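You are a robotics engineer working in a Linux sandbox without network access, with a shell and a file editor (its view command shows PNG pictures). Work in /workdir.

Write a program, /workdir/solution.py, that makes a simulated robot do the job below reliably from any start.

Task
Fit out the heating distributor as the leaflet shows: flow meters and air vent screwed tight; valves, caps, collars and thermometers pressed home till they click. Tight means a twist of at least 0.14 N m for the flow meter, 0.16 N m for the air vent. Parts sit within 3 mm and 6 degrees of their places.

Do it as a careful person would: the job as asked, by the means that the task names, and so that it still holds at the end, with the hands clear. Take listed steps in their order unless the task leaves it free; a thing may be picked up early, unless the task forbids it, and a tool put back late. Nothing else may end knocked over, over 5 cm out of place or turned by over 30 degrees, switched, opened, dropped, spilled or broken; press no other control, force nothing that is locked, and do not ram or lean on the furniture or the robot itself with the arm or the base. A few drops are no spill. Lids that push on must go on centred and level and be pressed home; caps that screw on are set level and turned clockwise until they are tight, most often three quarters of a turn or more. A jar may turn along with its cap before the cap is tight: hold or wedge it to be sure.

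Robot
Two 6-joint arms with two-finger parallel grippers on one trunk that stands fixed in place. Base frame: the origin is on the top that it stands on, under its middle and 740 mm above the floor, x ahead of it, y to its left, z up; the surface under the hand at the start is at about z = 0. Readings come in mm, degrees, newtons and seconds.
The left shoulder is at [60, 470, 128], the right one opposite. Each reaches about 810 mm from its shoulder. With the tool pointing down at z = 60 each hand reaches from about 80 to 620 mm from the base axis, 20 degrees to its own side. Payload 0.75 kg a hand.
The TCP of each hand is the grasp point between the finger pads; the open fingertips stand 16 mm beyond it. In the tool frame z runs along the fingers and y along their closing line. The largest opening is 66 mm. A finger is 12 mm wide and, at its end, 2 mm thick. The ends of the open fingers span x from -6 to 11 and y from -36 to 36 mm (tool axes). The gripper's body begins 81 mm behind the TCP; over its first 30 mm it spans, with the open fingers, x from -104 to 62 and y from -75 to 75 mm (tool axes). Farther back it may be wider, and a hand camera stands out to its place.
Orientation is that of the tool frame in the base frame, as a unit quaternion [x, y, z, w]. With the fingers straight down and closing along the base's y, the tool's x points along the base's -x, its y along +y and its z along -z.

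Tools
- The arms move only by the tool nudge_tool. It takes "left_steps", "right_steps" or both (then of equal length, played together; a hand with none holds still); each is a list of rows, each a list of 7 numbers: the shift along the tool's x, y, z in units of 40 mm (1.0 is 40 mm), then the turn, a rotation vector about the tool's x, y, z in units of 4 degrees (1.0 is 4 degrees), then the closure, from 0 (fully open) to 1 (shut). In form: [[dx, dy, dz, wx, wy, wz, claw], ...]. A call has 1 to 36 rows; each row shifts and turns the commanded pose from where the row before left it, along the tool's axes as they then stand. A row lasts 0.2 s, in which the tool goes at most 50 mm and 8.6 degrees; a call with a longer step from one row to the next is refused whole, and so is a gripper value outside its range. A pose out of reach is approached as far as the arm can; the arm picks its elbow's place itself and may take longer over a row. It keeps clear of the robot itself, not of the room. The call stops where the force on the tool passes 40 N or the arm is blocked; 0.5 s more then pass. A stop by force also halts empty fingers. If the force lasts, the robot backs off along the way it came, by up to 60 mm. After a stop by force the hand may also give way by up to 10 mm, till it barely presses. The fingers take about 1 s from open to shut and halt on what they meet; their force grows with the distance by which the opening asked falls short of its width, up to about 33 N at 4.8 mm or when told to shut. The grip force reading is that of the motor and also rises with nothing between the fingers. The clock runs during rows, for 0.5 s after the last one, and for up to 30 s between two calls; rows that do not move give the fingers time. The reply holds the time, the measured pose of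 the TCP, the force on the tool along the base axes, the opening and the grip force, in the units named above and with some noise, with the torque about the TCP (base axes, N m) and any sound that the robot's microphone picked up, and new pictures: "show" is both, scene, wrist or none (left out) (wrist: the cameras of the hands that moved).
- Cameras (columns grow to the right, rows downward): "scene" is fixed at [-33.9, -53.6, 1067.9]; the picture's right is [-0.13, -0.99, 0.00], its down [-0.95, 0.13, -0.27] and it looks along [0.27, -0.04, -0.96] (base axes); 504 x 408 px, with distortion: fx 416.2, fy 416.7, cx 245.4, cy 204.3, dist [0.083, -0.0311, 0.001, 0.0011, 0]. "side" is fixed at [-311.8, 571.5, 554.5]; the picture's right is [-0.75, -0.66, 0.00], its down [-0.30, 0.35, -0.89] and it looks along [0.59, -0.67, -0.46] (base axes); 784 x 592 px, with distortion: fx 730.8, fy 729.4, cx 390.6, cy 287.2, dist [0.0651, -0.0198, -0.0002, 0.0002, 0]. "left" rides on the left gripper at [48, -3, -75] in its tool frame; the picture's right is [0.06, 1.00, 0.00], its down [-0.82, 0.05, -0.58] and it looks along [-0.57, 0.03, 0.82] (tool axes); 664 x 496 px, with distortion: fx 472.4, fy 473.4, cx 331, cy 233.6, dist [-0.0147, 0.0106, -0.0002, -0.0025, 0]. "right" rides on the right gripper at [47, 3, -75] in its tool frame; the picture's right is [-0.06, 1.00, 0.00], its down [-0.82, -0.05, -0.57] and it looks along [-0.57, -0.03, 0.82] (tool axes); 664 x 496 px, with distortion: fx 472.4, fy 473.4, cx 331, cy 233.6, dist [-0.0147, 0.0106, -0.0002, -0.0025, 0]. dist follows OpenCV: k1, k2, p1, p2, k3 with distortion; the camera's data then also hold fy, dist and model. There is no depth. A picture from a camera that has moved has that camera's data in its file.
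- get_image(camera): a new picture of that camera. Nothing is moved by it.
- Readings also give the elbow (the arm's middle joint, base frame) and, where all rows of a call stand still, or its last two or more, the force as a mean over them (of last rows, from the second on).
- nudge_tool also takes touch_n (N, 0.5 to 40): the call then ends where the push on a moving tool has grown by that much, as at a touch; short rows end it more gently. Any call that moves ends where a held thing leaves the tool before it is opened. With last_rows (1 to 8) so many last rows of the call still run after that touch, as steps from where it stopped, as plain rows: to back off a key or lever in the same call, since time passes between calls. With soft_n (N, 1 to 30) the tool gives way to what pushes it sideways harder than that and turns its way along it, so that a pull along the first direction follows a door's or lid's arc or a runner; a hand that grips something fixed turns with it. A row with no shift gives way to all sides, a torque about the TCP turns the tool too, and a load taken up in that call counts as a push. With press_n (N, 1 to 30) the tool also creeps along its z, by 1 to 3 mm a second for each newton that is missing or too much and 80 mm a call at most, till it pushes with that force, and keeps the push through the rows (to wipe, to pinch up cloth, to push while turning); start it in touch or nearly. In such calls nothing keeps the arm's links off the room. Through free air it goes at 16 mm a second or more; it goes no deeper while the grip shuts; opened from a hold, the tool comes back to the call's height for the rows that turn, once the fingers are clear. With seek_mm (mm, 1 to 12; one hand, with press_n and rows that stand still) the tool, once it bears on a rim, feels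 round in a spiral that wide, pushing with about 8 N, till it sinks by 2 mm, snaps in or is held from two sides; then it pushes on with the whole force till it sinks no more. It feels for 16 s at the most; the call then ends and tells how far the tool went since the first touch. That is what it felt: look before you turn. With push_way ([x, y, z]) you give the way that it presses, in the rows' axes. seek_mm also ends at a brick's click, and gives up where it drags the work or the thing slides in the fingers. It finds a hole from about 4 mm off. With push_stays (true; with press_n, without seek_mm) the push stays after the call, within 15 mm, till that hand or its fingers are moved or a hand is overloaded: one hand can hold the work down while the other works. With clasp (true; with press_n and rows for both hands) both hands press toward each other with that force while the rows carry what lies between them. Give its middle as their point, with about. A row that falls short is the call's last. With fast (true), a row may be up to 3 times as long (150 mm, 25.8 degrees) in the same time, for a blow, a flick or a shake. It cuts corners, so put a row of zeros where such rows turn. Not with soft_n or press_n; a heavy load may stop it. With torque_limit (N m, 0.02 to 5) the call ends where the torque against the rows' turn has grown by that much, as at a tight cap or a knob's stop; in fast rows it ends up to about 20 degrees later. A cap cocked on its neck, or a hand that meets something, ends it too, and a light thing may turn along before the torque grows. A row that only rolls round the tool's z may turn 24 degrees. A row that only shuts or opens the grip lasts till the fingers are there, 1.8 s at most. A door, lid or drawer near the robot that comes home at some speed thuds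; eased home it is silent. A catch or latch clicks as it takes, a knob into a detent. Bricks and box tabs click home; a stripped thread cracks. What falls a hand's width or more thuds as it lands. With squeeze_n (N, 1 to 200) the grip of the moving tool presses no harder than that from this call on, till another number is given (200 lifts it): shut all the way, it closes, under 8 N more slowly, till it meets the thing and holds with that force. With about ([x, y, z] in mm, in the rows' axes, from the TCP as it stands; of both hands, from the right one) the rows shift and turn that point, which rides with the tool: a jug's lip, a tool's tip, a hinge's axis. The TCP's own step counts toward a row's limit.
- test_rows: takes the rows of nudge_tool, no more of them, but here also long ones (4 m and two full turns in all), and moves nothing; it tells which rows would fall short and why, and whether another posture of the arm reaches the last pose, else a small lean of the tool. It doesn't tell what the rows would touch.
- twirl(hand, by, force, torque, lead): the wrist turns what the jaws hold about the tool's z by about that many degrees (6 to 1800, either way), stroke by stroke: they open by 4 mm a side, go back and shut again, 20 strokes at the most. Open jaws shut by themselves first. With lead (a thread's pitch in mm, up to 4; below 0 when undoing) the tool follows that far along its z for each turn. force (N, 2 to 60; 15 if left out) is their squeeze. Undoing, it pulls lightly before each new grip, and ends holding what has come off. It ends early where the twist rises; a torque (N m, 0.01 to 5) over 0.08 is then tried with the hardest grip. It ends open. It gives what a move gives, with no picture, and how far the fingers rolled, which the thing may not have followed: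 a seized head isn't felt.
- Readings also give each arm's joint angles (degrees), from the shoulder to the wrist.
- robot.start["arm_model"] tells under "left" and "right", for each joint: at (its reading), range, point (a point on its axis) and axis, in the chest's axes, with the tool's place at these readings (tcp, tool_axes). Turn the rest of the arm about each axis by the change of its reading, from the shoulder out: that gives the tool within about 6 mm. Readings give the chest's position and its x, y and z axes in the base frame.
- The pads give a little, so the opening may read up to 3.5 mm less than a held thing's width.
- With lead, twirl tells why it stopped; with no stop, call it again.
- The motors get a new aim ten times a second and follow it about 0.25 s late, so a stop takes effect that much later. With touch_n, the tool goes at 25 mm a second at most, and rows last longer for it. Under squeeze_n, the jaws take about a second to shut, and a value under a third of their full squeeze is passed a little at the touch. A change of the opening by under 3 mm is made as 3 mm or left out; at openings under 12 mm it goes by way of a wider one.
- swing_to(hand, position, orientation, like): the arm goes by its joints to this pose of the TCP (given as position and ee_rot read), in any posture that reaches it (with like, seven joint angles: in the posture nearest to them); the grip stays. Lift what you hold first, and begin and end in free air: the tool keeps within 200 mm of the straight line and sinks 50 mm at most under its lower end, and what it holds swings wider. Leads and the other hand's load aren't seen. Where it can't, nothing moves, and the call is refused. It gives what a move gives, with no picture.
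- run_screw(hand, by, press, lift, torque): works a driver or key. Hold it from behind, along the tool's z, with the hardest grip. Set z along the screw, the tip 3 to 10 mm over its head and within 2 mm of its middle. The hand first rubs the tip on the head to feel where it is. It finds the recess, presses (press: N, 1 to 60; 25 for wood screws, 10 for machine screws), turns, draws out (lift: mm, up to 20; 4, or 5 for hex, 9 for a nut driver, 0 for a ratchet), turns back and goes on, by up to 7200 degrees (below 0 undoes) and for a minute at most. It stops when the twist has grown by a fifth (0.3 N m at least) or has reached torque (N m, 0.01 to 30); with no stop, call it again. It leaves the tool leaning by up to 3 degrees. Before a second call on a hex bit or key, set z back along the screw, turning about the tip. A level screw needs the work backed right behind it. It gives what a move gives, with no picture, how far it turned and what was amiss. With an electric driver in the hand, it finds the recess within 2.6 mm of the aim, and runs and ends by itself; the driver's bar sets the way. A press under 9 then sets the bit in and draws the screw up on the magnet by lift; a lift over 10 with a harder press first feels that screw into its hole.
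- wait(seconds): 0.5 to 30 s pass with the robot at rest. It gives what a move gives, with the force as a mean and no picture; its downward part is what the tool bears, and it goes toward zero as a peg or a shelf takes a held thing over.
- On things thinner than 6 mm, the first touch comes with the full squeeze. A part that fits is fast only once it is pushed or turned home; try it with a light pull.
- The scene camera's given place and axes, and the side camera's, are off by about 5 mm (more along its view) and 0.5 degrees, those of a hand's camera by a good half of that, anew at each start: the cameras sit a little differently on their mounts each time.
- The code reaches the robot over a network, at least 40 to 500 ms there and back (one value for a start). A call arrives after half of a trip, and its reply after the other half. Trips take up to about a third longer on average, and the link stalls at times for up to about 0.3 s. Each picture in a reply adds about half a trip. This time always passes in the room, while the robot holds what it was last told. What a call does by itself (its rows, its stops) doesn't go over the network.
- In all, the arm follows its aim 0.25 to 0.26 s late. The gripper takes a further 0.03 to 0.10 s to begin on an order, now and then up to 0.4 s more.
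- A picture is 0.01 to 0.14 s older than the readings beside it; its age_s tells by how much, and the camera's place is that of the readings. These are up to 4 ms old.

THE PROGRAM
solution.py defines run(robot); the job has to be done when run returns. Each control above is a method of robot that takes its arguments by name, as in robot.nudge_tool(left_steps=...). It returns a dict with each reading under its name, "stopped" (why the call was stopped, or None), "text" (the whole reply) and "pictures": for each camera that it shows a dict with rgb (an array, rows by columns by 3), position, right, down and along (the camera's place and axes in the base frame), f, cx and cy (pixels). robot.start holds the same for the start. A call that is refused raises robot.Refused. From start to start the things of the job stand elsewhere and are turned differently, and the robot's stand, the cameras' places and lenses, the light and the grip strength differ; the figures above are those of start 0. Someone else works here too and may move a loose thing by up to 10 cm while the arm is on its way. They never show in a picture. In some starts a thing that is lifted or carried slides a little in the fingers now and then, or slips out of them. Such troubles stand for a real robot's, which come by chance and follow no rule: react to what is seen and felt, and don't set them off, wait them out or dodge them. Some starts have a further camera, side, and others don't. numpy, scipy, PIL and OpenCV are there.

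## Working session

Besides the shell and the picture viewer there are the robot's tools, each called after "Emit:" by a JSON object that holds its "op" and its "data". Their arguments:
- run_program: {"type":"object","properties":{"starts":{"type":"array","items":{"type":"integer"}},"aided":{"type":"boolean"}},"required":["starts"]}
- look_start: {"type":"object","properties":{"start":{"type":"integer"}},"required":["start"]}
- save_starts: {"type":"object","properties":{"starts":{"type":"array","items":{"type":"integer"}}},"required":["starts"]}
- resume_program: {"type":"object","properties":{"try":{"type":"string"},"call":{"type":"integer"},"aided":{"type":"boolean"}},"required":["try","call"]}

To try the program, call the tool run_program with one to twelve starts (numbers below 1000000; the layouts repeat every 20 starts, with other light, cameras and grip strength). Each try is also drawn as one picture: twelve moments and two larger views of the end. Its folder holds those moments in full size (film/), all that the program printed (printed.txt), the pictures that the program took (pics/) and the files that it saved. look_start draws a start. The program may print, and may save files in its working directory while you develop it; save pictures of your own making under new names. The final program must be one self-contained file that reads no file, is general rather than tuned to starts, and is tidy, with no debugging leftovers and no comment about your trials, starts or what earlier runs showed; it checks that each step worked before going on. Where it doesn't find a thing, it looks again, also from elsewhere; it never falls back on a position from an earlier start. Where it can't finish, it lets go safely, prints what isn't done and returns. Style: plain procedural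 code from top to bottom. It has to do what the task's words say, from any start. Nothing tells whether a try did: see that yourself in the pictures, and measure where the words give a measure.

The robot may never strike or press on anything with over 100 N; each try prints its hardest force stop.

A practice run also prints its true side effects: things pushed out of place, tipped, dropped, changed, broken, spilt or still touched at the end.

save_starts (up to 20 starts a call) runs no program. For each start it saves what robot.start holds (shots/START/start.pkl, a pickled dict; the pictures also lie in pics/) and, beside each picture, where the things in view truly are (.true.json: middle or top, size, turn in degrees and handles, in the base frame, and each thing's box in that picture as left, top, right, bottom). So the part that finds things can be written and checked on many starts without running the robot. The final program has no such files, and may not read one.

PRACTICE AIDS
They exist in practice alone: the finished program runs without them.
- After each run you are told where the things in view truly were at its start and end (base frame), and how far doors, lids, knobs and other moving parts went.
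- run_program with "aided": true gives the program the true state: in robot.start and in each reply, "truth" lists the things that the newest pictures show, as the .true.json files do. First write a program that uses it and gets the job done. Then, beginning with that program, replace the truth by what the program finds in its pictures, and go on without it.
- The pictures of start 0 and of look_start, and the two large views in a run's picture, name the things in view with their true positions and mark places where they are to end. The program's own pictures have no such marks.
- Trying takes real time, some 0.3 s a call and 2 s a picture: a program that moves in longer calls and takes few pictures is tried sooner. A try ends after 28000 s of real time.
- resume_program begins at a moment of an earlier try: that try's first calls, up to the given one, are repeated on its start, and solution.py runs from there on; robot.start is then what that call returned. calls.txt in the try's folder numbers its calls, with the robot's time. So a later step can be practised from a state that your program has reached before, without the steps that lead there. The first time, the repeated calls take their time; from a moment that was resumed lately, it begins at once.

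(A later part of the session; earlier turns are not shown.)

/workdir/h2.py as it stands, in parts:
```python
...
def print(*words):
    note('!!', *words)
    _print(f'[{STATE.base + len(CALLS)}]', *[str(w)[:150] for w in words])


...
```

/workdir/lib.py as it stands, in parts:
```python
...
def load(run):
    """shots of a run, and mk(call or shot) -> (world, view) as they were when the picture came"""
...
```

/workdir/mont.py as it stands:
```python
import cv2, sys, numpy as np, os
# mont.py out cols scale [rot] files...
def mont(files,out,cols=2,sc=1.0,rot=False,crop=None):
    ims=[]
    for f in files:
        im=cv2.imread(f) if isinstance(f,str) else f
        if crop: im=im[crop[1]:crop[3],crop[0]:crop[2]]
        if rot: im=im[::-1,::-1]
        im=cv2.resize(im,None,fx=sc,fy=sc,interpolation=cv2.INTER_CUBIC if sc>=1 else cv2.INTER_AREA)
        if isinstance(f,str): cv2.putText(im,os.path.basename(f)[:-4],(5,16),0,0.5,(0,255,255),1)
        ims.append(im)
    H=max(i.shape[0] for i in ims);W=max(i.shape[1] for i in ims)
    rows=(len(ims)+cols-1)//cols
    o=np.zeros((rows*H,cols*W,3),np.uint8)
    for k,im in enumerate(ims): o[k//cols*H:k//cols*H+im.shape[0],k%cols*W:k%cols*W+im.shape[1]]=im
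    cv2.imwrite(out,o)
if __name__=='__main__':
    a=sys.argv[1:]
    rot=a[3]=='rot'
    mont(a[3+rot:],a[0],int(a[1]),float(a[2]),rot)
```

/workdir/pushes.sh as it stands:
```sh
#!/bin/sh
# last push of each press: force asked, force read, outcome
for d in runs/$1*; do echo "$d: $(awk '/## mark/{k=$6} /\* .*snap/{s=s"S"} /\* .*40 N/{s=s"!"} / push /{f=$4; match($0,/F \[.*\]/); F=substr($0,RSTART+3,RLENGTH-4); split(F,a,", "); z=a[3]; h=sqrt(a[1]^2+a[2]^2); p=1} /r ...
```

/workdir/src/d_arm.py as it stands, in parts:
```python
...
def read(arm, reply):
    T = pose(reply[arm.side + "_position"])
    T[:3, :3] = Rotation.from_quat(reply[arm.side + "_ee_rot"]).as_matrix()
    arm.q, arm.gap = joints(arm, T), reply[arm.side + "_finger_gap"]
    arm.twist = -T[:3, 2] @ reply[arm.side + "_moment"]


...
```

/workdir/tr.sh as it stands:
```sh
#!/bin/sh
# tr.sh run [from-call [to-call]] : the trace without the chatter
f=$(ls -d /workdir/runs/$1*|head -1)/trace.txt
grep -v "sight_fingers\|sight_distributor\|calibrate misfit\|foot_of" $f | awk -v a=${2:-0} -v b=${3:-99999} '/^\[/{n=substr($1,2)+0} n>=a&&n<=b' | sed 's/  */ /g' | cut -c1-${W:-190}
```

```bash
cd /workdir; W=230 ./tr.sh 024_start33 392 440 | head -110; echo ======; W=230 ./tr.sh 024_start34 452 480 | head -60; ./pushes.sh 024
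```

```text
[392 1320s] ## mark 392 valve insert
[393 1326s] refit distributor [312.3 45.9 -0.7] q 0.50 c 0.86 
[393 1326s] refit valve insert [273.1 102.5 91.4 -170.7 0.4] q 0.58 c 0.93 true valve i [278.0, 101.0, 90.0] 0
[393 1326s] sight_seated True foot 74.0
[395 1331s] come_down left q [-60.0 21.0 87.0 -0.0 60.0 -0.0]
[396 1333s] push 5 -> tip [272.1 103.3 101.7] tilt 10.1 F [-1.0, 1.3, 10.9]
[397 1335s] push 9 -> tip [271.8 103.5 101.6] tilt 10.0 F [-2.7, 2.8, 13.8]
[398 1337s] * snap 
[398 1337s] push 13 -> tip [271.6 102.9 100.4] tilt 10.2 F [-0.1, -2.6, 16.7]
[398 1337s] relax from [276.8 94.2 102.2] F [-0.1, -2.6, 16.7]
[400 1340s] ## mark 400 valve insert
[400 1340s] choose valve insert [311.9 393.5 14.8 -15.8 80.9] cost 2.0 left {'lean': 75, 'spin': 0, 'station': 7, 'lift': 0, 'width': np.float64(17.7), 'gap': np.float64(31.7)} -> None
[401 1345s] choose valve insert [312.8 397.6 15.0 -12.2 81.4] cost 2.0 left {'lean': 90, 'spin': 0, 'station': 7, 'lift': 0, 'width': np.float64(17.7), 'gap': np.float64(31.7)} -> None
[402 1355s] refit valve insert [312.6 397.7 15.9 -12.1 81.3] q 0.63 c 0.71 true valve i [316.0, 397.0, 16.0] 81
[405 1361s] take raised Setback('the fingers did not get the valve insert')
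[405 1361s] advance raised Setback('the fingers did not get the valve insert')
[405 1361s] !! Setback: the fingers did not get the valve insert
[405 1361s] relax from [308.9 397.2 6.6] F [1.6, -2.9, 11.8]
[413 1419s] survey_tray left [326.6 365.0 0.5]
 blue thermometer n [395.7 365.2 25.2 170.3 0.9] q0.71 c0.87
 cap [256.8 443.1 17.9 163.1 0.5] q0.68 c0.68
 cap [249.4 252.4 17.9 123.0 0.3] q0.54 c0.96
 cap [367.6 281.8 17.3 134.7 0.3] q0.60 c0.97
 nest [327.2 286.9 7.1 -71.8 0.3] q0.52 c0.91
 nest [327.8 365.3 6.6 -72.3 0.7] q0.49 c0.86
 valve insert n [325.6 443.1 23.8 -161.5 1.3] q0.52 c0.64
 valve insert [312.7 394.9 14.5 -13.9 81.6] q0.55 c0.77
[413 1419s] ## mark 413 valve insert
[413 1419s] choose valve insert [312.7 394.9 14.5 -13.9 81.6] cost 5.2 left {'lean': -90, 'spin': 168, 'station': None, 'lift': 0, 'width': np.float64(22.9), 'gap': np.float64(29.9)} -> None
[414 1435s] choose valve insert [312.5 395.2 14.7 -13.8 81.4] cost 5.0 left {'lean': -90, 'spin': 168, 'station': None, 'lift': 0, 'width': np.float64(22.9), 'gap': np.float64(29.9)} -> None
[415 1451s] refit valve insert [311.8 395.3 15.7 -13.2 80.7] q 0.58 c 0.72 true valve i [316.0, 395.0, 15.0] 81
[419 1458s] take gap 22.9 held [-1.9 0.0 11.0 -0.1 90.2]
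[419 1458s] plan_laying [281.7 349.6 16.0 -148.5 81.0]
[420 1462s] * None stopped in row 1 (left hand): the held thing left the tool; the commanded pose is now the measured one
[420 1462s] advance raised Setback('the arm was stopped: stopped in row 1 (left hand): the held thing left the tool; the comman
[420 1462s] !! Setback: the arm was stopped: stopped in row 1 (left hand): the held thing left the tool; the commanded pose is now the measured one
[420 1462s] relax from [316.2 391.4 40.6] F [0.3, -2.0, -0.2]
[429 1528s] survey_tray left [326.3 364.8 0.5]
 blue thermometer n [395.6 365.0 25.1 170.9 1.0] q0.71 c0.87
 cap [256.6 443.2 18.1 158.1 0.7] q0.68 c0.68
 cap [248.9 252.5 18.1 121.5 0.4] q0.54 c0.96
 cap [367.3 281.5 16.8 119.7 0.5] q0.60 c0.97
 nest [327.0 286.7 6.8 -76.1 0.4] q0.52 c0.91
 nest [327.4 365.0 6.5 -69.8 0.9] q0.49 c0.86
 valve insert n [325.4 443.0 24.1 -162.6 1.5] q0.52 c0.64
 valve insert [305.2 388.4 21.7 -33.6 0.1] q0.50 c0.77
[429 1528s] ## mark 429 valve insert
[429 1528s] choose valve insert [325.4 443.0 24.1 -162.6 1.5] cost 0.2 left {'lean': 15, 'spin': 345, 'station': None, 'lift': 0, 'width': np.float64(22.9), 'gap': np.float64(36.9)} -> (0, 300)
[430 1545s] choose valve insert [325.4 443.3 23.6 -170.2 1.4] cost 0.2 left {'lean': 15, 'spin': 345, 'station': None, 'lift': 0, 'width': np.float64(22.9), 'gap': np.float64(36.9)} -> (0, 300)
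[431 1553s] refit valve insert [326.3 443.2 23.2 -178.6 1.3] q 0.57 c 0.87 true valve i [330.0, 443.0, 21.0] 0
[435 1560s] take gap 22.3 held [7.0 0.0 20.4 179.5 165.0]
[436 1568s] refit valve insert [271.3 46.9 137.3 -150.4 1.7] q 0.52 c 0.68 true valve i [276.0, 46.0, 136.0] 2
[436 1568s] sight_held True [7.9 0.2 20.0 -173.9 164.9]
[436 1568s] refit distributor [312.3 45.9 -0.9] q 0.48 c 0.83 
[437 1572s] swaying 2
======
[453 1652s] take gap 22.1 held [8.5 0.0 6.8 179.8 75.2]
[453 1652s] plan_laying [361.3 374.0 16.0 102.3 81.0]
[454 1663s] refit valve insert [360.1 371.0 59.9 102.9 81.6] q 0.61 c 0.84 true valve i [364.0, 365.0, 60.0] 81
[454 1663s] sight_held True [9.0 -0.2 6.5 178.8 74.9]
[455 1667s] relax from [358.4 387.2 11.1] F [1.4, -1.4, 6.2]
[458 1672s] ## mark 458 valve insert
[458 1672s] choose valve insert [361.3 374.0 16.0 102.3 81.0] cost 1.2 left {'lean': 35, 'spin': 0, 'station': None, 'lift': 0, 'width': np.float64(22.9), 'gap': np.float64(36.9)} -> (0, 280)
[459 1678s] choose valve insert [358.5 376.4 14.8 104.9 80.8] cost 1.8 left {'lean': -30, 'spin': 180, 'station': None, 'lift': 0, 'width': np.float64(22.9), 'gap': np.float64(36.9)} -> (0, 150)
[460 1692s] refit valve insert [358.6 376.8 13.9 105.8 80.0] q 0.72 c 0.93 true valve i [364.0, 369.0, 16.0] 81
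[464 1700s] take gap 22.1 held [-3.6 0.0 19.4 -0.6 150.1]
[464 1700s] advance raised Setback('no free way')
[464 1700s] !! Setback: no free way
[464 1700s] relax from [356.6 379.5 42.7] F [-1.3, -0.5, -11.7]
[468 1718s] ## mark 468 valve insert
[471 1743s] refit valve insert [259.0 -11.8 132.5 -16.4 1.0] q 0.70 c 0.98 true valve i [254.0, -16.0, 131.0] 1
[471 1743s] sight_held True [-4.1 0.0 19.2 -0.8 149.7]
[471 1743s] refit distributor [301.4 -10.0 3.8] q 0.47 c 0.90 
[472 1747s] swaying 2
[476 1757s] refit valve insert [262.2 -13.1 95.7 159.0 2.7] q 0.58 c 0.85 true valve i [257.0, -17.0, 90.0] 0
[476 1757s] is_down valve insert True foot [1.4 -0.8 78.7] rest 74 q [-78.0 33.0 76.0 30.0 52.0 110.0] true valve i [257.0, -17.0, 90.0] 0
[476 1757s] relax from [263.8 -14.0 95.5] F [-1.0, -3.3, 13.9]
[479 1763s] ## mark 479 valve insert
runs/024_start26: co13(15/0)S co25(28/12)S co13(19/11)S va9(18/5)S va9(17/8)S va9(12/3)S ca13(17/1)S ca17(23/5)S ca9(18/3)S re25(25/12)S bl17(22/7)S 
runs/024_start27: co21(21/10)S co9(11/3)S co9(15/6)S va5(14/8)S va9(18/8)S va17(18/1)S ca9(19/8)S ca9(9/11)S ca9(11/2)S re13(20/11)S bl17(20/2)S 
runs/024_start28: co9(17/10)S co9(12/1)S co5(14/6) va17(25/12)S va9(18/8)S va13(18/8)S ca9(17/3)S ca9(18/10)S ca9(16/4)S re9(15/4)S bl25(26/11)S 
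runs/024_start29: co17(27/17)S co13(15/5)S co25(30/16)S va5(13/3)S va13(24/12)S va17(23/10)S ca17(18/1)S ca21(20/4)S ca9(13/1)S re13(19/6)S bl17(20/1)S 
runs/024_start32: co9(13/0)S co13(16/5)S co13(11/5)S va9(18/6)S va13(14/2)S va13(13/2)S ca17(21/6)S ca13(21/1)S ca5(15/1)S re25(2/1)! re33(3/0) re13(17/2)S bl21(25/16)S 
runs/024_start33: co9(8/8)S co21(24/8)S co9(7/7)S va13(16/2)S va17(22/6)S va13(12/1)S ca9(11/2)S ca9(13/1)S ca9(11/1)S re25(25/7)S bl13(13/2)S 
runs/024_start34: co21(22/6)S co13(16/3)S co9(19/16)S va9(17/6)S va9(13/1)S va13(17/5)S ca9(18/11)S ca13(19/6)S ca17(27/11)S re9(15/5)S bl13(20/6)S 
runs/024_start35: co9(11/3)S co21(29/22)S co21(33/19)S va21(27/16)S va5(14/9)S va13(21/11)S ca17(20/0)S ca17(15/5)S ca13(21/1)S re29(-1/4)! re13(20/6)S bl17(20/6)S 
runs/024_start36: co9(15/5)S co21(28/19)S co21(24/6)S va9(16/6)S va9(14/5)S va13(22/11)S ca13(16/10)S ca13(19/5)S ca17(20/4)S re13(13/3)S bl21(28/13)S 
runs/024_start37: co17(23/9)S co17(20/5)S co9(10/6)S va5(9/1)S va5(14/6)S va17(22/11)S ca9(13/4)S ca21(28/11)S ca13(22/2)S re13(21/18)S bl9(16/5)S 
runs/024_start38: co9(17/10)S co17(19/6)S co13(15/7)S va17(23/9)S va9(15/0)S va9(11/2)S ca17(21/11)S ca17(21/7)S ca21(23/6)S re25(24/9)S bl9(13/2)S 
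runs/024_start39: co17(24/13)S co5(8/4)S co21(26/14)S va13(21/5)S va9(15/2)S va9(22/10)S ca5(7/4)S ca9(19/8)S ca13(14/1)S re17(20/9)S bl25(24/3)S 
```

```bash
cd /workdir; cat t30.py; grep -h '^\[[0-9]* [0-9]*s\]    \*' runs/02[0-4]*/trace.txt | sed 's/^\[[^]]*\] *\* *//' | sed 's/row [0-9]*/row N/; s/[0-9.]* N m/X Nm/' | cut -c1-110 | sort | uniq -c | sort -rn | head -20; python3 t30.py $(ls runs | grep '^02[34]') 2>&1 | cut -c1-200 | head -100
```

```text
# when did loose things move without being held?  t30.py run...
import pickle,sys,glob,numpy as np
for run in sys.argv[1:]:
    d=glob.glob(f'runs/{run}*')[0]; calls=pickle.load(open(d+'/calls.pkl','rb')); print('==',d)
    last={}
    for n,c in enumerate(calls,1):
        for t in c['reply'].get('truth') or []:
            if 'centre' not in t: continue
            k=t.get('id') or t['name']
            last.setdefault(t['name'],[])
            p=np.array(t['centre']); seen=last[t['name']]
            if t['name']=='heating distributor' or p[2]>75: continue
            m=[s for s in seen if np.linalg.norm(s[0]-p)<4 and abs(s[1]-t['tilt'])<8]
            if m: m[0][2]=n
            else:
                if n>32: print(f'  call {n} {c["tag"]}: {t["name"]} {t["centre"]} tilt {t["tilt"]}')
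                seen.append([p,t['tilt'],n])
    313 snap 
     85 None stopped in row N (right hand): the torque grew by the amount asked; the commanded pose is now the measure
     37 None stopped in row N (left hand): the torque grew by the amount asked; the commanded pose is now the measured
      7 None stopped in row N (left hand): the held thing left the tool; the commanded pose is now the measured one
      6 None stopped in row N (left hand): the force on the tool passed its limit at 40 N (the readings are from after
      2 None stopped in row N (right hand): the held thing left the tool; the commanded pose is now the measured one
      1 snap stopped in row N (right hand): the force on the tool passed its limit at 40 N (the readings are from afte
      1 None stopped in row N (right hand): the force on the tool passed its limit at 55 N (the readings are from afte
      1 None stopped in row N (right hand): the force on the tool passed its limit at 40 N (the readings are from afte
      1 None stopped in row N (left hand): the force on the tool passed its limit at 42 N (the readings are from after
== runs/023_start20
  call 37 flow meter: flow meter [309.0, -340.0, 46.0] tilt 99
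  call 38 flow meter: flow meter [391.0, -365.0, 60.0] tilt 99
  call 39 flow meter: flow meter [390.0, -364.0, 16.0] tilt 99
  call 48 flow meter: flow meter [390.0, -364.0, 44.0] tilt 98
  call 85 flow meter: flow meter [325.0, -243.0, 19.0] tilt 86
  call 86 flow meter: flow meter [324.0, -242.0, 50.0] tilt 86
  call 87 flow meter: flow meter [286.0, -305.0, 58.0] tilt 98
  call 88 flow meter: flow meter [283.0, -329.0, 16.0] tilt 99
  call 102 flow meter: flow meter [281.0, -329.0, 46.0] tilt 99
  call 154 flow meter: flow meter [329.0, -442.0, 67.0] tilt 0
  call 229 air vent: air vent [399.0, -442.0, 66.0] tilt 1
  call 265 collar: locking collar [258.0, -365.0, 41.0] tilt 0
  call 294 collar: locking collar [246.0, -261.0, 40.0] tilt 0
  call 324 collar: locking collar [257.0, -442.0, 41.0] tilt 0
  call 356 valve insert: valve insert [324.0, 227.0, 46.0] tilt 80
  call 381 valve insert: valve insert [239.0, 293.0, 15.0] tilt 81
  call 382 valve insert: valve insert [239.0, 294.0, 48.0] tilt 80
  call 408 valve insert: valve insert [338.0, 341.0, 55.0] tilt 2
  call 436 cap: valve cap [270.0, 341.0, 50.0] tilt 1
  call 474 cap: valve cap [298.0, 276.0, 49.0] tilt 0
  call 501 cap: valve cap [242.0, 176.0, 49.0] tilt 0
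  call 540 red thermometer: red thermometer [399.0, -286.0, 53.0] tilt 1
  call 579 blue thermometer: blue thermometer [409.0, 263.0, 54.0] tilt 0
== runs/023_start21
  call 37 flow meter: flow meter [366.0, -269.0, 46.0] tilt 99
  call 38 flow meter: flow meter [162.0, -163.0, 57.0] tilt 98
  call 39 flow meter: flow meter [161.0, -161.0, 13.0] tilt 99
  call 48 flow meter: flow meter [161.0, -161.0, 43.0] tilt 99
  call 87 flow meter: flow meter [317.0, -175.0, 47.0] tilt 99
  call 88 flow meter: flow meter [324.0, -213.0, 16.0] tilt 99
  call 102 flow meter: flow meter [324.0, -215.0, 45.0] tilt 99
  call 103 flow meter: flow meter [287.0, -207.0, 58.0] tilt 99
  call 104 flow meter: flow meter [285.0, -204.0, 16.0] tilt 99
  call 113 flow meter: flow meter [284.0, -204.0, 45.0] tilt 99
  call 162 flow meter: flow meter [330.0, -344.0, 68.0] tilt 0
  call 239 air vent: air vent [399.0, -344.0, 67.0] tilt 0
  call 294 collar: locking collar [256.0, -154.0, 40.0] tilt 0
  call 324 collar: locking collar [261.0, -342.0, 41.0] tilt 0
  call 356 collar: locking collar [245.0, -251.0, 42.0] tilt 0
  call 384 valve insert: valve insert [359.0, 310.0, 46.0] tilt 81
  call 385 valve insert: valve insert [391.0, 316.0, 16.0] tilt 81
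  call 399 valve insert: valve insert [340.0, 247.0, 46.0] tilt 80
  call 401 valve insert: valve insert [404.0, 420.0, 56.0] tilt 81
  call 402 valve insert: valve insert [407.0, 419.0, 16.0] tilt 80
  call 411 valve insert: valve insert [408.0, 418.0, 46.0] tilt 80
  call 433 valve insert: valve insert [393.0, 315.0, 45.0] tilt 81
  call 435 valve insert: valve insert [302.0, 403.0, 58.0] tilt 82
  call 436 valve insert: valve insert [303.0, 402.0, 15.0] tilt 82
  call 445 valve insert: valve insert [303.0, 403.0, 46.0] tilt 80
  call 472 valve insert: valve insert [332.0, 434.0, 52.0] tilt 1
  call 499 cap: valve cap [271.0, 269.0, 49.0] tilt 1
  call 522 cap: valve cap [282.0, 329.0, 49.0] tilt 0
  call 546 cap: valve cap [262.0, 433.0, 48.0] tilt 0
  call 572 red thermometer: red thermometer [401.0, -187.0, 53.0] tilt 2
  call 614 blue thermometer: blue thermometer [403.0, 357.0, 53.0] tilt 0
== runs/023_start22
  call 37 flow meter: flow meter [350.0, -295.0, 44.0] tilt 99
  call 92 flow meter: flow meter [352.0, -204.0, 49.0] tilt 87
  call 93 flow meter: flow meter [376.0, -349.0, 59.0] tilt 99
  call 94 flow meter: flow meter [376.0, -346.0, 18.0] tilt 99
  call 96 flow meter: flow meter [378.0, -341.0, 16.0] tilt 99
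  call 103 flow meter: flow meter [379.0, -342.0, 46.0] tilt 98
  call 159 flow meter: flow meter [330.0, -393.0, 68.0] tilt 0
  call 232 air vent: air vent [403.0, -393.0, 67.0] tilt 1
  call 284 collar: locking collar [282.0, -232.0, 41.0] tilt 0
  call 310 collar: locking collar [261.0, -316.0, 41.0] tilt 0
  call 344 collar: locking collar [260.0, -393.0, 40.0] tilt 0
  call 374 valve insert: valve insert [307.0, 341.0, 45.0] tilt 81
  call 401 valve insert: valve insert [324.0, 286.0, 45.0] tilt 87
  call 424 valve insert: valve insert [330.0, 392.0, 51.0] tilt 1
  call 447 cap: valve cap [282.0, 207.0, 47.0] tilt 0
  call 472 cap: valve cap [239.0, 306.0, 50.0] tilt 0
  call 497 cap: valve cap [260.0, 393.0, 49.0] tilt 0
  call 524 red thermometer: red thermometer [401.0, -237.0, 53.0] tilt 0
  call 556 blue thermometer: blue thermometer [401.0, 315.0, 52.0] tilt 0
== runs/023_start23
  call 37 flow meter: flow meter [234.0, -237.0, 48.0] tilt 98
  call 38 flow meter: flow meter [271.0, -288.0, 59.0] tilt 100
  call 39 flow meter: flow meter [271.0, -286.0, 18.0] tilt 99
  call 48 flow meter: flow meter [272.0, -286.0, 46.0] tilt 99
  call 90 flow meter: flow meter [354.0, -342.0, 47.0] tilt 99
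  call 101 flow meter: flow meter [268.0, -288.0, 46.0] tilt 98
  call 183 flow meter: flow meter [331.0, -392.0, 69.0] tilt 1
  call 242 air vent: air vent [400.0, -392.0, 67.0] tilt 0
  call 282 collar: locking collar [256.0, -342.0, 42.0] tilt 1
  call 318 collar: locking collar [280.0, -218.0, 41.0] tilt 0
  call 351 collar: locking collar [260.0, -392.0, 41.0] tilt 0
  call 382 valve insert: valve insert [368.0, 264.0, 45.0] tilt 82
  call 405 valve insert: valve insert [318.0, 350.0, 46.0] tilt 81
  call 406 valve insert: valve insert [361.0, 342.0, 59.0] tilt 81
  call 407 valve insert: valve insert [364.0, 344.0, 18.0] tilt 81
  call 416 valve insert: valve insert [362.0, 344.0, 46.0] tilt 81
  call 445 valve insert: valve insert [335.0, 395.0, 52.0] tilt 1
  call 468 cap: valve cap [253.0, 265.0, 48.0] tilt 0
  call 511 cap: valve cap [259.0, 320.0, 49.0] tilt 0
  call 537 cap: valve cap [266.0, 398.0, 49.0] tilt 0
  call 575 red thermometer: red thermometer [400.0, -237.0, 53.0] tilt 0
  call 610 blue thermometer: blue thermometer [401.0, 313.0, 54.0] tilt 0
== runs/023_start24
```

```bash
cd /workdir; cat > t36.py <<'E'
# where and when did held things leave the tool?
import pickle,sys,glob,numpy as np
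for d in sorted(glob.glob('runs/0[12]*')):
    try: calls=pickle.load(open(d+'/calls.pkl','rb'))
    except Exception: continue
    for n,c in enumerate(calls):
        s=c['reply'].get('stopped') or ''
        if 'left the tool' in s:
            side='left' if 'left hand' in s else 'right'
            # the call that shut the fingers
            k=n
            while k>0 and not (calls[k]['args'].get('squeeze_n') and calls[k]['args'].get(side+'_steps',[[0]*7])[0][6]==1): k-=1
            r=c['reply'];r0=calls[k]['reply']
            print(d[5:],n+1,c['tag'],side,s[:18],'at',r[side+'_position'],'grip at',r0[side+'_position'],'gap',r0[side+'_finger_gap'],'sq',calls[k]['args'].get('squeeze_n'),'dt %.1f'%(r['time_s']-r0['time_s']),r.get('heard'))
E
python3 t36.py; grep -h '!! ' runs/02[0-4]*/trace.txt | sed 's/^\[[^]]*\] *!! *//' | sed 's/row [0-9]*/row N/' | cut -c1-90 | sort | uniq -c | sort -rn
```

```text
019_start13 49 valve insert left stopped in row 1 ( at [359.3, 427.6, 51.3] grip at [358.6, 427.9, 19.0] gap 21.9 sq 200 dt 2.5 None
019_start9 514 valve insert left stopped in row 7 ( at [379.1, 292.1, 131.6] grip at [328.9, 397.0, 41.0] gap 22.0 sq 200 dt 4.6 None
020_start16 470 valve insert left stopped in row 6 ( at [353.3, 319.6, 93.9] grip at [332.8, 391.1, 41.8] gap 22.0 sq 200 dt 3.8 None
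020_start18 385 valve insert left stopped in row 4 ( at [372.2, 258.1, 59.8] grip at [373.6, 259.6, 27.9] gap 22.1 sq 200 dt 2.2 None
020_start18 434 valve insert left stopped in row 5 ( at [293.5, 339.8, 70.8] grip at [283.8, 277.6, 25.0] gap 22.1 sq 200 dt 5.8 None
023_start20 88 flow meter right stopped in row 6 ( at [288.4, -303.3, 63.8] grip at [322.8, -241.7, 23.1] gap 14.3 sq 12 dt 14.4 None
023_start21 88 flow meter right stopped in row 27  at [300.1, -208.7, 105.7] grip at [311.3, -187.3, 27.2] gap 26.9 sq 200 dt 11.5 None
023_start21 385 valve insert left stopped in row 6 ( at [375.2, 304.6, 98.6] grip at [368.5, 305.0, 25.4] gap 22.1 sq 200 dt 5.6 None
023_start28 368 valve insert left stopped in row 6 ( at [350.4, 228.7, 81.5] grip at [352.8, 271.0, 26.6] gap 22.1 sq 200 dt 4.7 None
023_start30 445 valve insert left stopped in row 1 ( at [289.5, 327.3, 66.1] grip at [288.6, 326.8, 32.7] gap 22.0 sq 200 dt 3.4 None
024_start33 420 valve insert left stopped in row 1 ( at [318.5, 395.0, 55.2] grip at [315.9, 396.6, 23.9] gap 22.3 sq 200 dt 5.6 None
     25 The distributor is fitted out.
     18 Setback: the cap did not go into its seat
      7 Setback: the part does not lie in the fingers as it should
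      7 Setback: the arm was stopped: stopped in row N (left hand): the held thing left the tool; 
      7 Setback: no free way
      5 Setback: the fingers did not get the cap
      5 Setback: the collar is not where it was
      5 Setback: no way to take the red thermometer
      4 Setback: the cap is not where it was
      3 Setback: the fingers did not get the collar
      2 Stopped: the cap could not be fitted
      2 Setback: the blue thermometer is not where it was
      2 Setback: the arm was stopped: stopped in row N (right hand): the held thing left the tool;
      2 Setback: no free way back
      2 Not done: cap, red thermometer, blue thermometer
      1 Stopped: the valve insert could not be fitted
      1 Stopped: the red thermometer could not be fitted
      1 Stopped: no blue thermometer is to be found
      1 Setback: the valve insert is not where it was
      1 Setback: the red thermometer is not where it was
      1 Setback: the flow meter is not where it was
      1 Setback: the fingers did not get the valve insert
      1 Setback: the fingers did not get the red thermometer
      1 Setback: no room for the fingers beside the red thermometer
      1 Not done: valve insert, valve insert, valve insert, cap, cap, cap, red thermometer, blue t
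      1 Not done: red thermometer, blue thermometer
      1 Not done: blue thermometer
```

```bash
cd /workdir; cat > t37.py <<'E'
import pickle,sys,glob,numpy as np
from lib import *
for d in sorted(glob.glob('runs/02[34]*')):
    mk=pickle.load(open(d+'/marks.pkl','rb')); w=pickle.loads(mk[max(mk)])
    calls=pickle.load(open(d+'/calls.pkl','rb'))
    tw=[]
    for n,c in enumerate(calls):
        if 'torque grew' in (c['reply'].get('stopped') or ''):
            side='left' if 'left_steps' in c['args'] else 'right'
            seq=[]
            for e in calls[n:n+9]:
                r=e['reply']; rows=e['args'].get(side+'_steps')
                if rows is None or rows[0][6]<1: break
                z=Rotation.from_quat(r[side+'_ee_rot']).as_matrix()[:,2]; seq.append(-z@r[side+'_moment'])
            tw.append('/'.join('%d'%(100*t) for t in seq))
    print(d[5:],[int(p.turned) for p in sum(w.steps[:2],[])],' '.join(tw))
E
python3 t37.py
```

```text
023_start20 [1088, 1093, 1086, 1085] -27/18/36 -25/26/29/31 -30/24/25/30/45 -31/18/32/39
023_start21 [1048, 1079, 1085, 1094] -26/29/31 -29/23/32 -31/19/32 -33/10/31/35
023_start22 [1071, 1079, 1099, 1081] -24/28/31 -26/22/27/31 -31/23/32 -34/17/37
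023_start23 [1076, 1075, 1103, 1095] -22/23/27/24/30/27/53 -27/24/33 -21/23/25/30/33 -34/23/28/31/32/49
023_start24 [1095, 1109, 1089, 1089] -28/26/31 -20/22/27/28/29/27/45 -30/29/33 -29/20/32/31/31/32/40
023_start25 [1086, 1081, 1086, 1080] -29/24/30/43 -31/21/30/29/58 -25/22/28/28/26/32 -27/25/36
023_start26 [1100, 1085, 1113, 1077] -23/21/25/33 -32/26/26/27/28/28/34 -19/24/26/30/29/32 -28/29/35
023_start27 [1079, 1096, 1074, 1080] -24/30/30/28/50 -30/21/32 -26/24/28/29/31 -30/21/36
023_start28 [1097, 1085, 1088, 1086] -20/22/25/27/30/34 -29/20/29/29/61 -26/20/30/32 -27/32/36
023_start29 [1091, 1081, 1092, 1094] -24/19/28/29/33 -27/19/29/31 -26/16/31 -31/23/35
023_start30 [1087, 1101, 1105, 1091] -23/25/29/30/34 -24/22/33 -24/25/30/30/30/29/56 -31/21/37
023_start31 [1081, 1076, 1092, 1083] -24/24/27/31 -24/32 -24/24/28/28/30/40 -30/19/33
024_start26 [1113, 1092, 1081, 1085] -29/24/32 -32/16/28/28/56 -30/25/28/31 -29/30/31/34
024_start27 [1080, 1099, 1088, 1092] -28/22/28/31 -26/29/32 -20/21/27/23/31 -29/23/34
024_start28 [1049, 1080, 1096, 1082] -24/24/26/30/26/38 -27/19/35 -34/18/26/48 -29/34
024_start29 [1091, 1075, 1080, 1111] -27/30/32 -27/33 -27/28/31 -33/23/38
024_start32 [1096, 1078, 1083, 1086] -28/34 -25/26/28/31 -4/28/32 -32/23/29/37
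024_start33 [1068, 1076, 1075, 1083] -23/23/27/26/29/33 -27/31 -27/18/32 -31/21/40
024_start34 [1072, 1097, 1086, 1091] -26/28/28/33 -27/25/29/58 -31/25/30/31 -22/28/30/33
024_start35 [1101, 1094, 1113, 1100] -20/21/26/29/25/26/31 -21/21/28/23/32 -29/20/31 -29/24/37
024_start36 [1073, 1115, 1094, 1086] -20/21/25/29/30/30/42 -19/25/30/28/29/35 -30/31 -28/19/31/37
024_start37 [1095, 1117, 1091, 1095] -28/27/29/28/52 -16/30/27/41 -30/24/30/43 -26/16/34
024_start38 [1069, 1063, 1108, 1090] -24/23/26/30/32 -23/29/31 -28/29/31 -31/19/36
024_start39 [1084, 1093, 1094, 1086] -30/30/27/29/40 -33/17/29/28/44 -21/24/24/27/29/36 -30/19/30/35
```

```bash
cd /workdir; cat > t38.py <<'E'
# moves by someone else: a resting thing shows at a new place although no hand has held such a thing since
import pickle,sys,glob,numpy as np
for d in sorted(glob.glob(sys.argv[1])):
    try: calls=pickle.load(open(d+'/calls.pkl','rb'))
    except Exception: continue
    known={};lifted={}
    for n,c in enumerate(calls,1):
        for t in c['reply'].get('truth') or []:
            if 'centre' not in t or 'tilt' not in t or t['name'].startswith('heating') or 'tray' in t['name']: continue
            p=np.array(t['centre']); seen=known.setdefault(t['name'],[])
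            if p[2]>39: lifted[t['name']]=n; continue
            m=[s for s in seen if np.linalg.norm(s[0]-p)<15]
            if m: m[0][0]=p; m[0][1]=n
            else:
                if n>34 and n-lifted.get(t['name'],-99)>14:
                    last=sorted(seen,key=lambda s:-s[1])
                    print(d[5:],n,t['name'],t['centre'],t['tilt'],'| seen before',[(list(map(int,s[0])),s[1]) for s in last[:3]])
                seen.append([p,n])
E
python3 t38.py 'runs/02[0-4]*' | cut -c1-200
```

```text
023_start24 240 locking collar [275.0, -265.0, 39.0] 0 | seen before [([275, -264, 10], 239), ([244, -329, 10], 239), ([259, -393, 10], 239)]
023_start27 284 locking collar [302.0, -293.0, 10.0] 0 | seen before [([238, -245, 10], 283), ([374, -342, 10], 283), ([259, -393, 10], 283)]
023_start27 588 blue thermometer [407.0, 323.0, 38.0] 7 | seen before [([407, 321, 23], 587)]
023_start28 286 locking collar [281.0, -244.0, 39.0] 0 | seen before [([282, -245, 10], 285), ([260, -315, 10], 285), ([260, -393, 10], 285)]
023_start28 382 valve cap [255.0, 235.0, 24.0] 68 | seen before [([260, 412, 18], 382), ([248, 299, 24], 382), ([257, 250, 18], 381)]
023_start28 383 valve cap [255.0, 214.0, 22.0] 152 | seen before [([260, 412, 18], 383), ([250, 308, 18], 383), ([255, 235, 24], 382)]
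023_start29 478 valve insert [270.0, 301.0, 16.0] 81 | seen before [([327, 395, 21], 478), ([239, 306, 16], 477), ([354, 236, 16], 477)]
024_start26 357 valve cap [238.0, 355.0, 18.0] 0 | seen before [([260, 333, 18], 356), ([232, 255, 18], 356), ([253, 200, 18], 356)]
024_start28 286 locking collar [283.0, -247.0, 37.0] 1 | seen before [([282, -247, 10], 285), ([260, -315, 10], 285), ([260, -393, 10], 285)]
024_start37 379 valve cap [270.0, 196.0, 18.0] 0 | seen before [([262, 354, 18], 379), ([263, 276, 18], 379), ([273, 226, 18], 378)]
```

```bash
cd /workdir; rm -rf bak/src_024; cp -r src bak/src_024; awk 'length>120{print FILENAME":"FNR": "length": "$0}' src/*.py; cat ed.py; python3 - <<'E'
import re,glob,collections
s=''.join(open(f).read() for f in sorted(glob.glob('/workdir/src/*.py')))
names=re.findall(r'^def (\w+)',s,re.M)+re.findall(r'^([A-Z_]+)\b',s,re.M)+re.findall(r', ([A-Z_]{3,}) =',s)
for n in sorted(set(names)):
    c=len(re.findall(r'\b'+n+r'\b',s))
    if c<2: print('unused',n)
print([n for n,c in collections.Counter(re.findall(r'^def (\w+)',s,re.M)).items() if c>1])
E
python3 -m pyflakes --version 2>&1 | head -1
```

```text
src/c_shapes.py:89: 121:     RESTS += [(nested(dial, STEM_NEST, 2), 0, 19, [tint], 0), (dial, 56, 12, [tint], 0.05), (dial, 90, 18, [tint], 0.05),
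src/e_vision.py:25: 123:     dx, dy = (cv2.Sobel(rgb, cv2.CV_32F, *order, scale=0.25) / blurred(rgb, 5) @ opponents.T for order in ((1, 0), (0, 1)))
src/e_vision.py:26: 124:     doubled = np.dstack([(dx * dx - dy * dy).sum(2), (2 * dx * dy).sum(2)])      # each edge's direction, as twice its angle
src/e_vision.py:193: 127:     slope = length(sample(view.dx, lines).mean(0) * across[:, None, :1] + sample(view.dy, lines).mean(0) * across[:, None, 1:])
src/e_vision.py:195: 125:     worth = (here >= before) * (here > after) * here ** 2 / (here ** 2 + FAINT_EDGE ** 2) * (0.7 + 0.3 * here / (here + 0.3))
src/e_vision.py:217: 130:     return snap(view, lambda eye, at: visible_edges(view, eye, thing(item.shape, at), others), item.pose, expected, spread, reach)
src/e_vision.py:236: 123:     hollow = np.median((sample(view.light, project(view, eye, rim)) - sample(view.light, project(view, eye, inner)))[seen])
src/f_room.py:60: 122:     gaps = np.minimum(points[:, 2] - floor, box_distance(np.vstack([ROOM, [WALL_CORNER + (0, world.middle, 0)]]), points))
src/f_room.py:106: 126:             return [q for first, last in zip(corners, corners[1:]) if first is not last for q in joint_line(arm, first, last)]
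src/g_calib.py:73: 121:     world.sightings.append(Record(arm=view.arm, q=view.q, seen=inverse(camera(view)) @ found.pose, of_fingers=of_fingers,
src/h_survey.py:108: 128:             guesses = [(merit(world, view, item, rarity), item) for rarity, item in guesses_at(world, view, eye, pixel, colour)]
src/h_survey.py:116: 122:                 world.things = [other for other in world.things if not any(other is rival for rival in rivals)] + [winner]
src/h_survey.py:163: 124:     spots += [(arms[1], x, y) for x, y in ((200, 110), (400, 110), (330, 300))] + [(arms[0], 190, 280), (arms[0], 320, 500)]
src/i_plan.py:73: 128:     frame = leaning(middle, 0, 180 * (axis[2] < 0)) if stands(item) else leaning(middle, bearing(axis), angle_between(axis, UP))
src/i_plan.py:100: 123:             room = min(room, clearance(world, along(hand, -back), gap, spared=[item], floor=-4) + back / 10 + world.leeway)
src/i_plan.py:108: 132:     for spin in spins or (range(0, 360, 15) if stands(item) else [half + roll for half in (0, 180) for roll in range(-24, 25, 12)]):
src/i_plan.py:115: 132:             offers += [(cost + tight, Record(**{**vars(grip), "gap": width + spare})) for spare, tight in ((14, 0), (7, 1), (4, 3))]
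src/i_plan.py:128: 126:         return spare if spare < 0 else min(spare, clearance(world, hand(place.mouth + 12, spin), place.shape.width, held) - 2)
src/i_plan.py:154: 124:     ways += [(cost + 2 * (lift > 0), lean, station, lift) for lean, lift in product((90, -90, 105, -105, 75, -75), (0, 4.5))
src/i_plan.py:165: 122:     """The pose on or before a tray at which the held part is best put down, so that it is easy to take again; or None."""
src/i_plan.py:178: 150:             cost = strain(arm, hand) + min(strain(arm, again), 5) + (tilt > 0) * (1 + min((turn / 60) ** 2, 3) + 6 * (abs(turn) > 70)) + 2 * (x < -90)
src/j_hands.py:162: 122:     if refit(view, part, [world.distributor], spread_of((2.5, 0.4, 2.5), (1, 4, 1), tool(arm)), 8) and part.quality > 0.4:
src/m_job.py:13: 130:         return min(filter(None, plans), key=lambda plan: plan.cost + (0 if plan.place else 6 + 4 * world.lay_downs), default=None)
src/m_job.py:24: 126:                 if other.shape.name != "nest" and not other.shape.nest and thing_distance(other, rim_points(item)).min() < 20)
src/m_job.py:104: 121:             world.trays = {arm.side: pose((332, world.middle + 315 * np.sign(arm.shoulder[1]), 0)) for arm in world.arms}
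src/m_job.py:147: 122:     return Record(arms=[make_arm(robot, side) for side in ("left", "right")], sightings=[], things=[], trays={}, middle=0,
src/m_job.py:148: 130:                   distributor=thing(DISTRIBUTOR, pose((305, 0, MIDDLE))), steps=leaflet(), failed_grips=[], leeway=0, lay_downs=0)
def sub(f,a,b,n=1):
    f='/workdir/src/'+f if not f.startswith('/') else f
    s=open(f).read(); assert s.count(a)>=1,(f,a); open(f,'w').write(s.replace(a,b) if n==0 else s.replace(a,b,n))
unused run
[]
python3.13: No module named pyflakes
```

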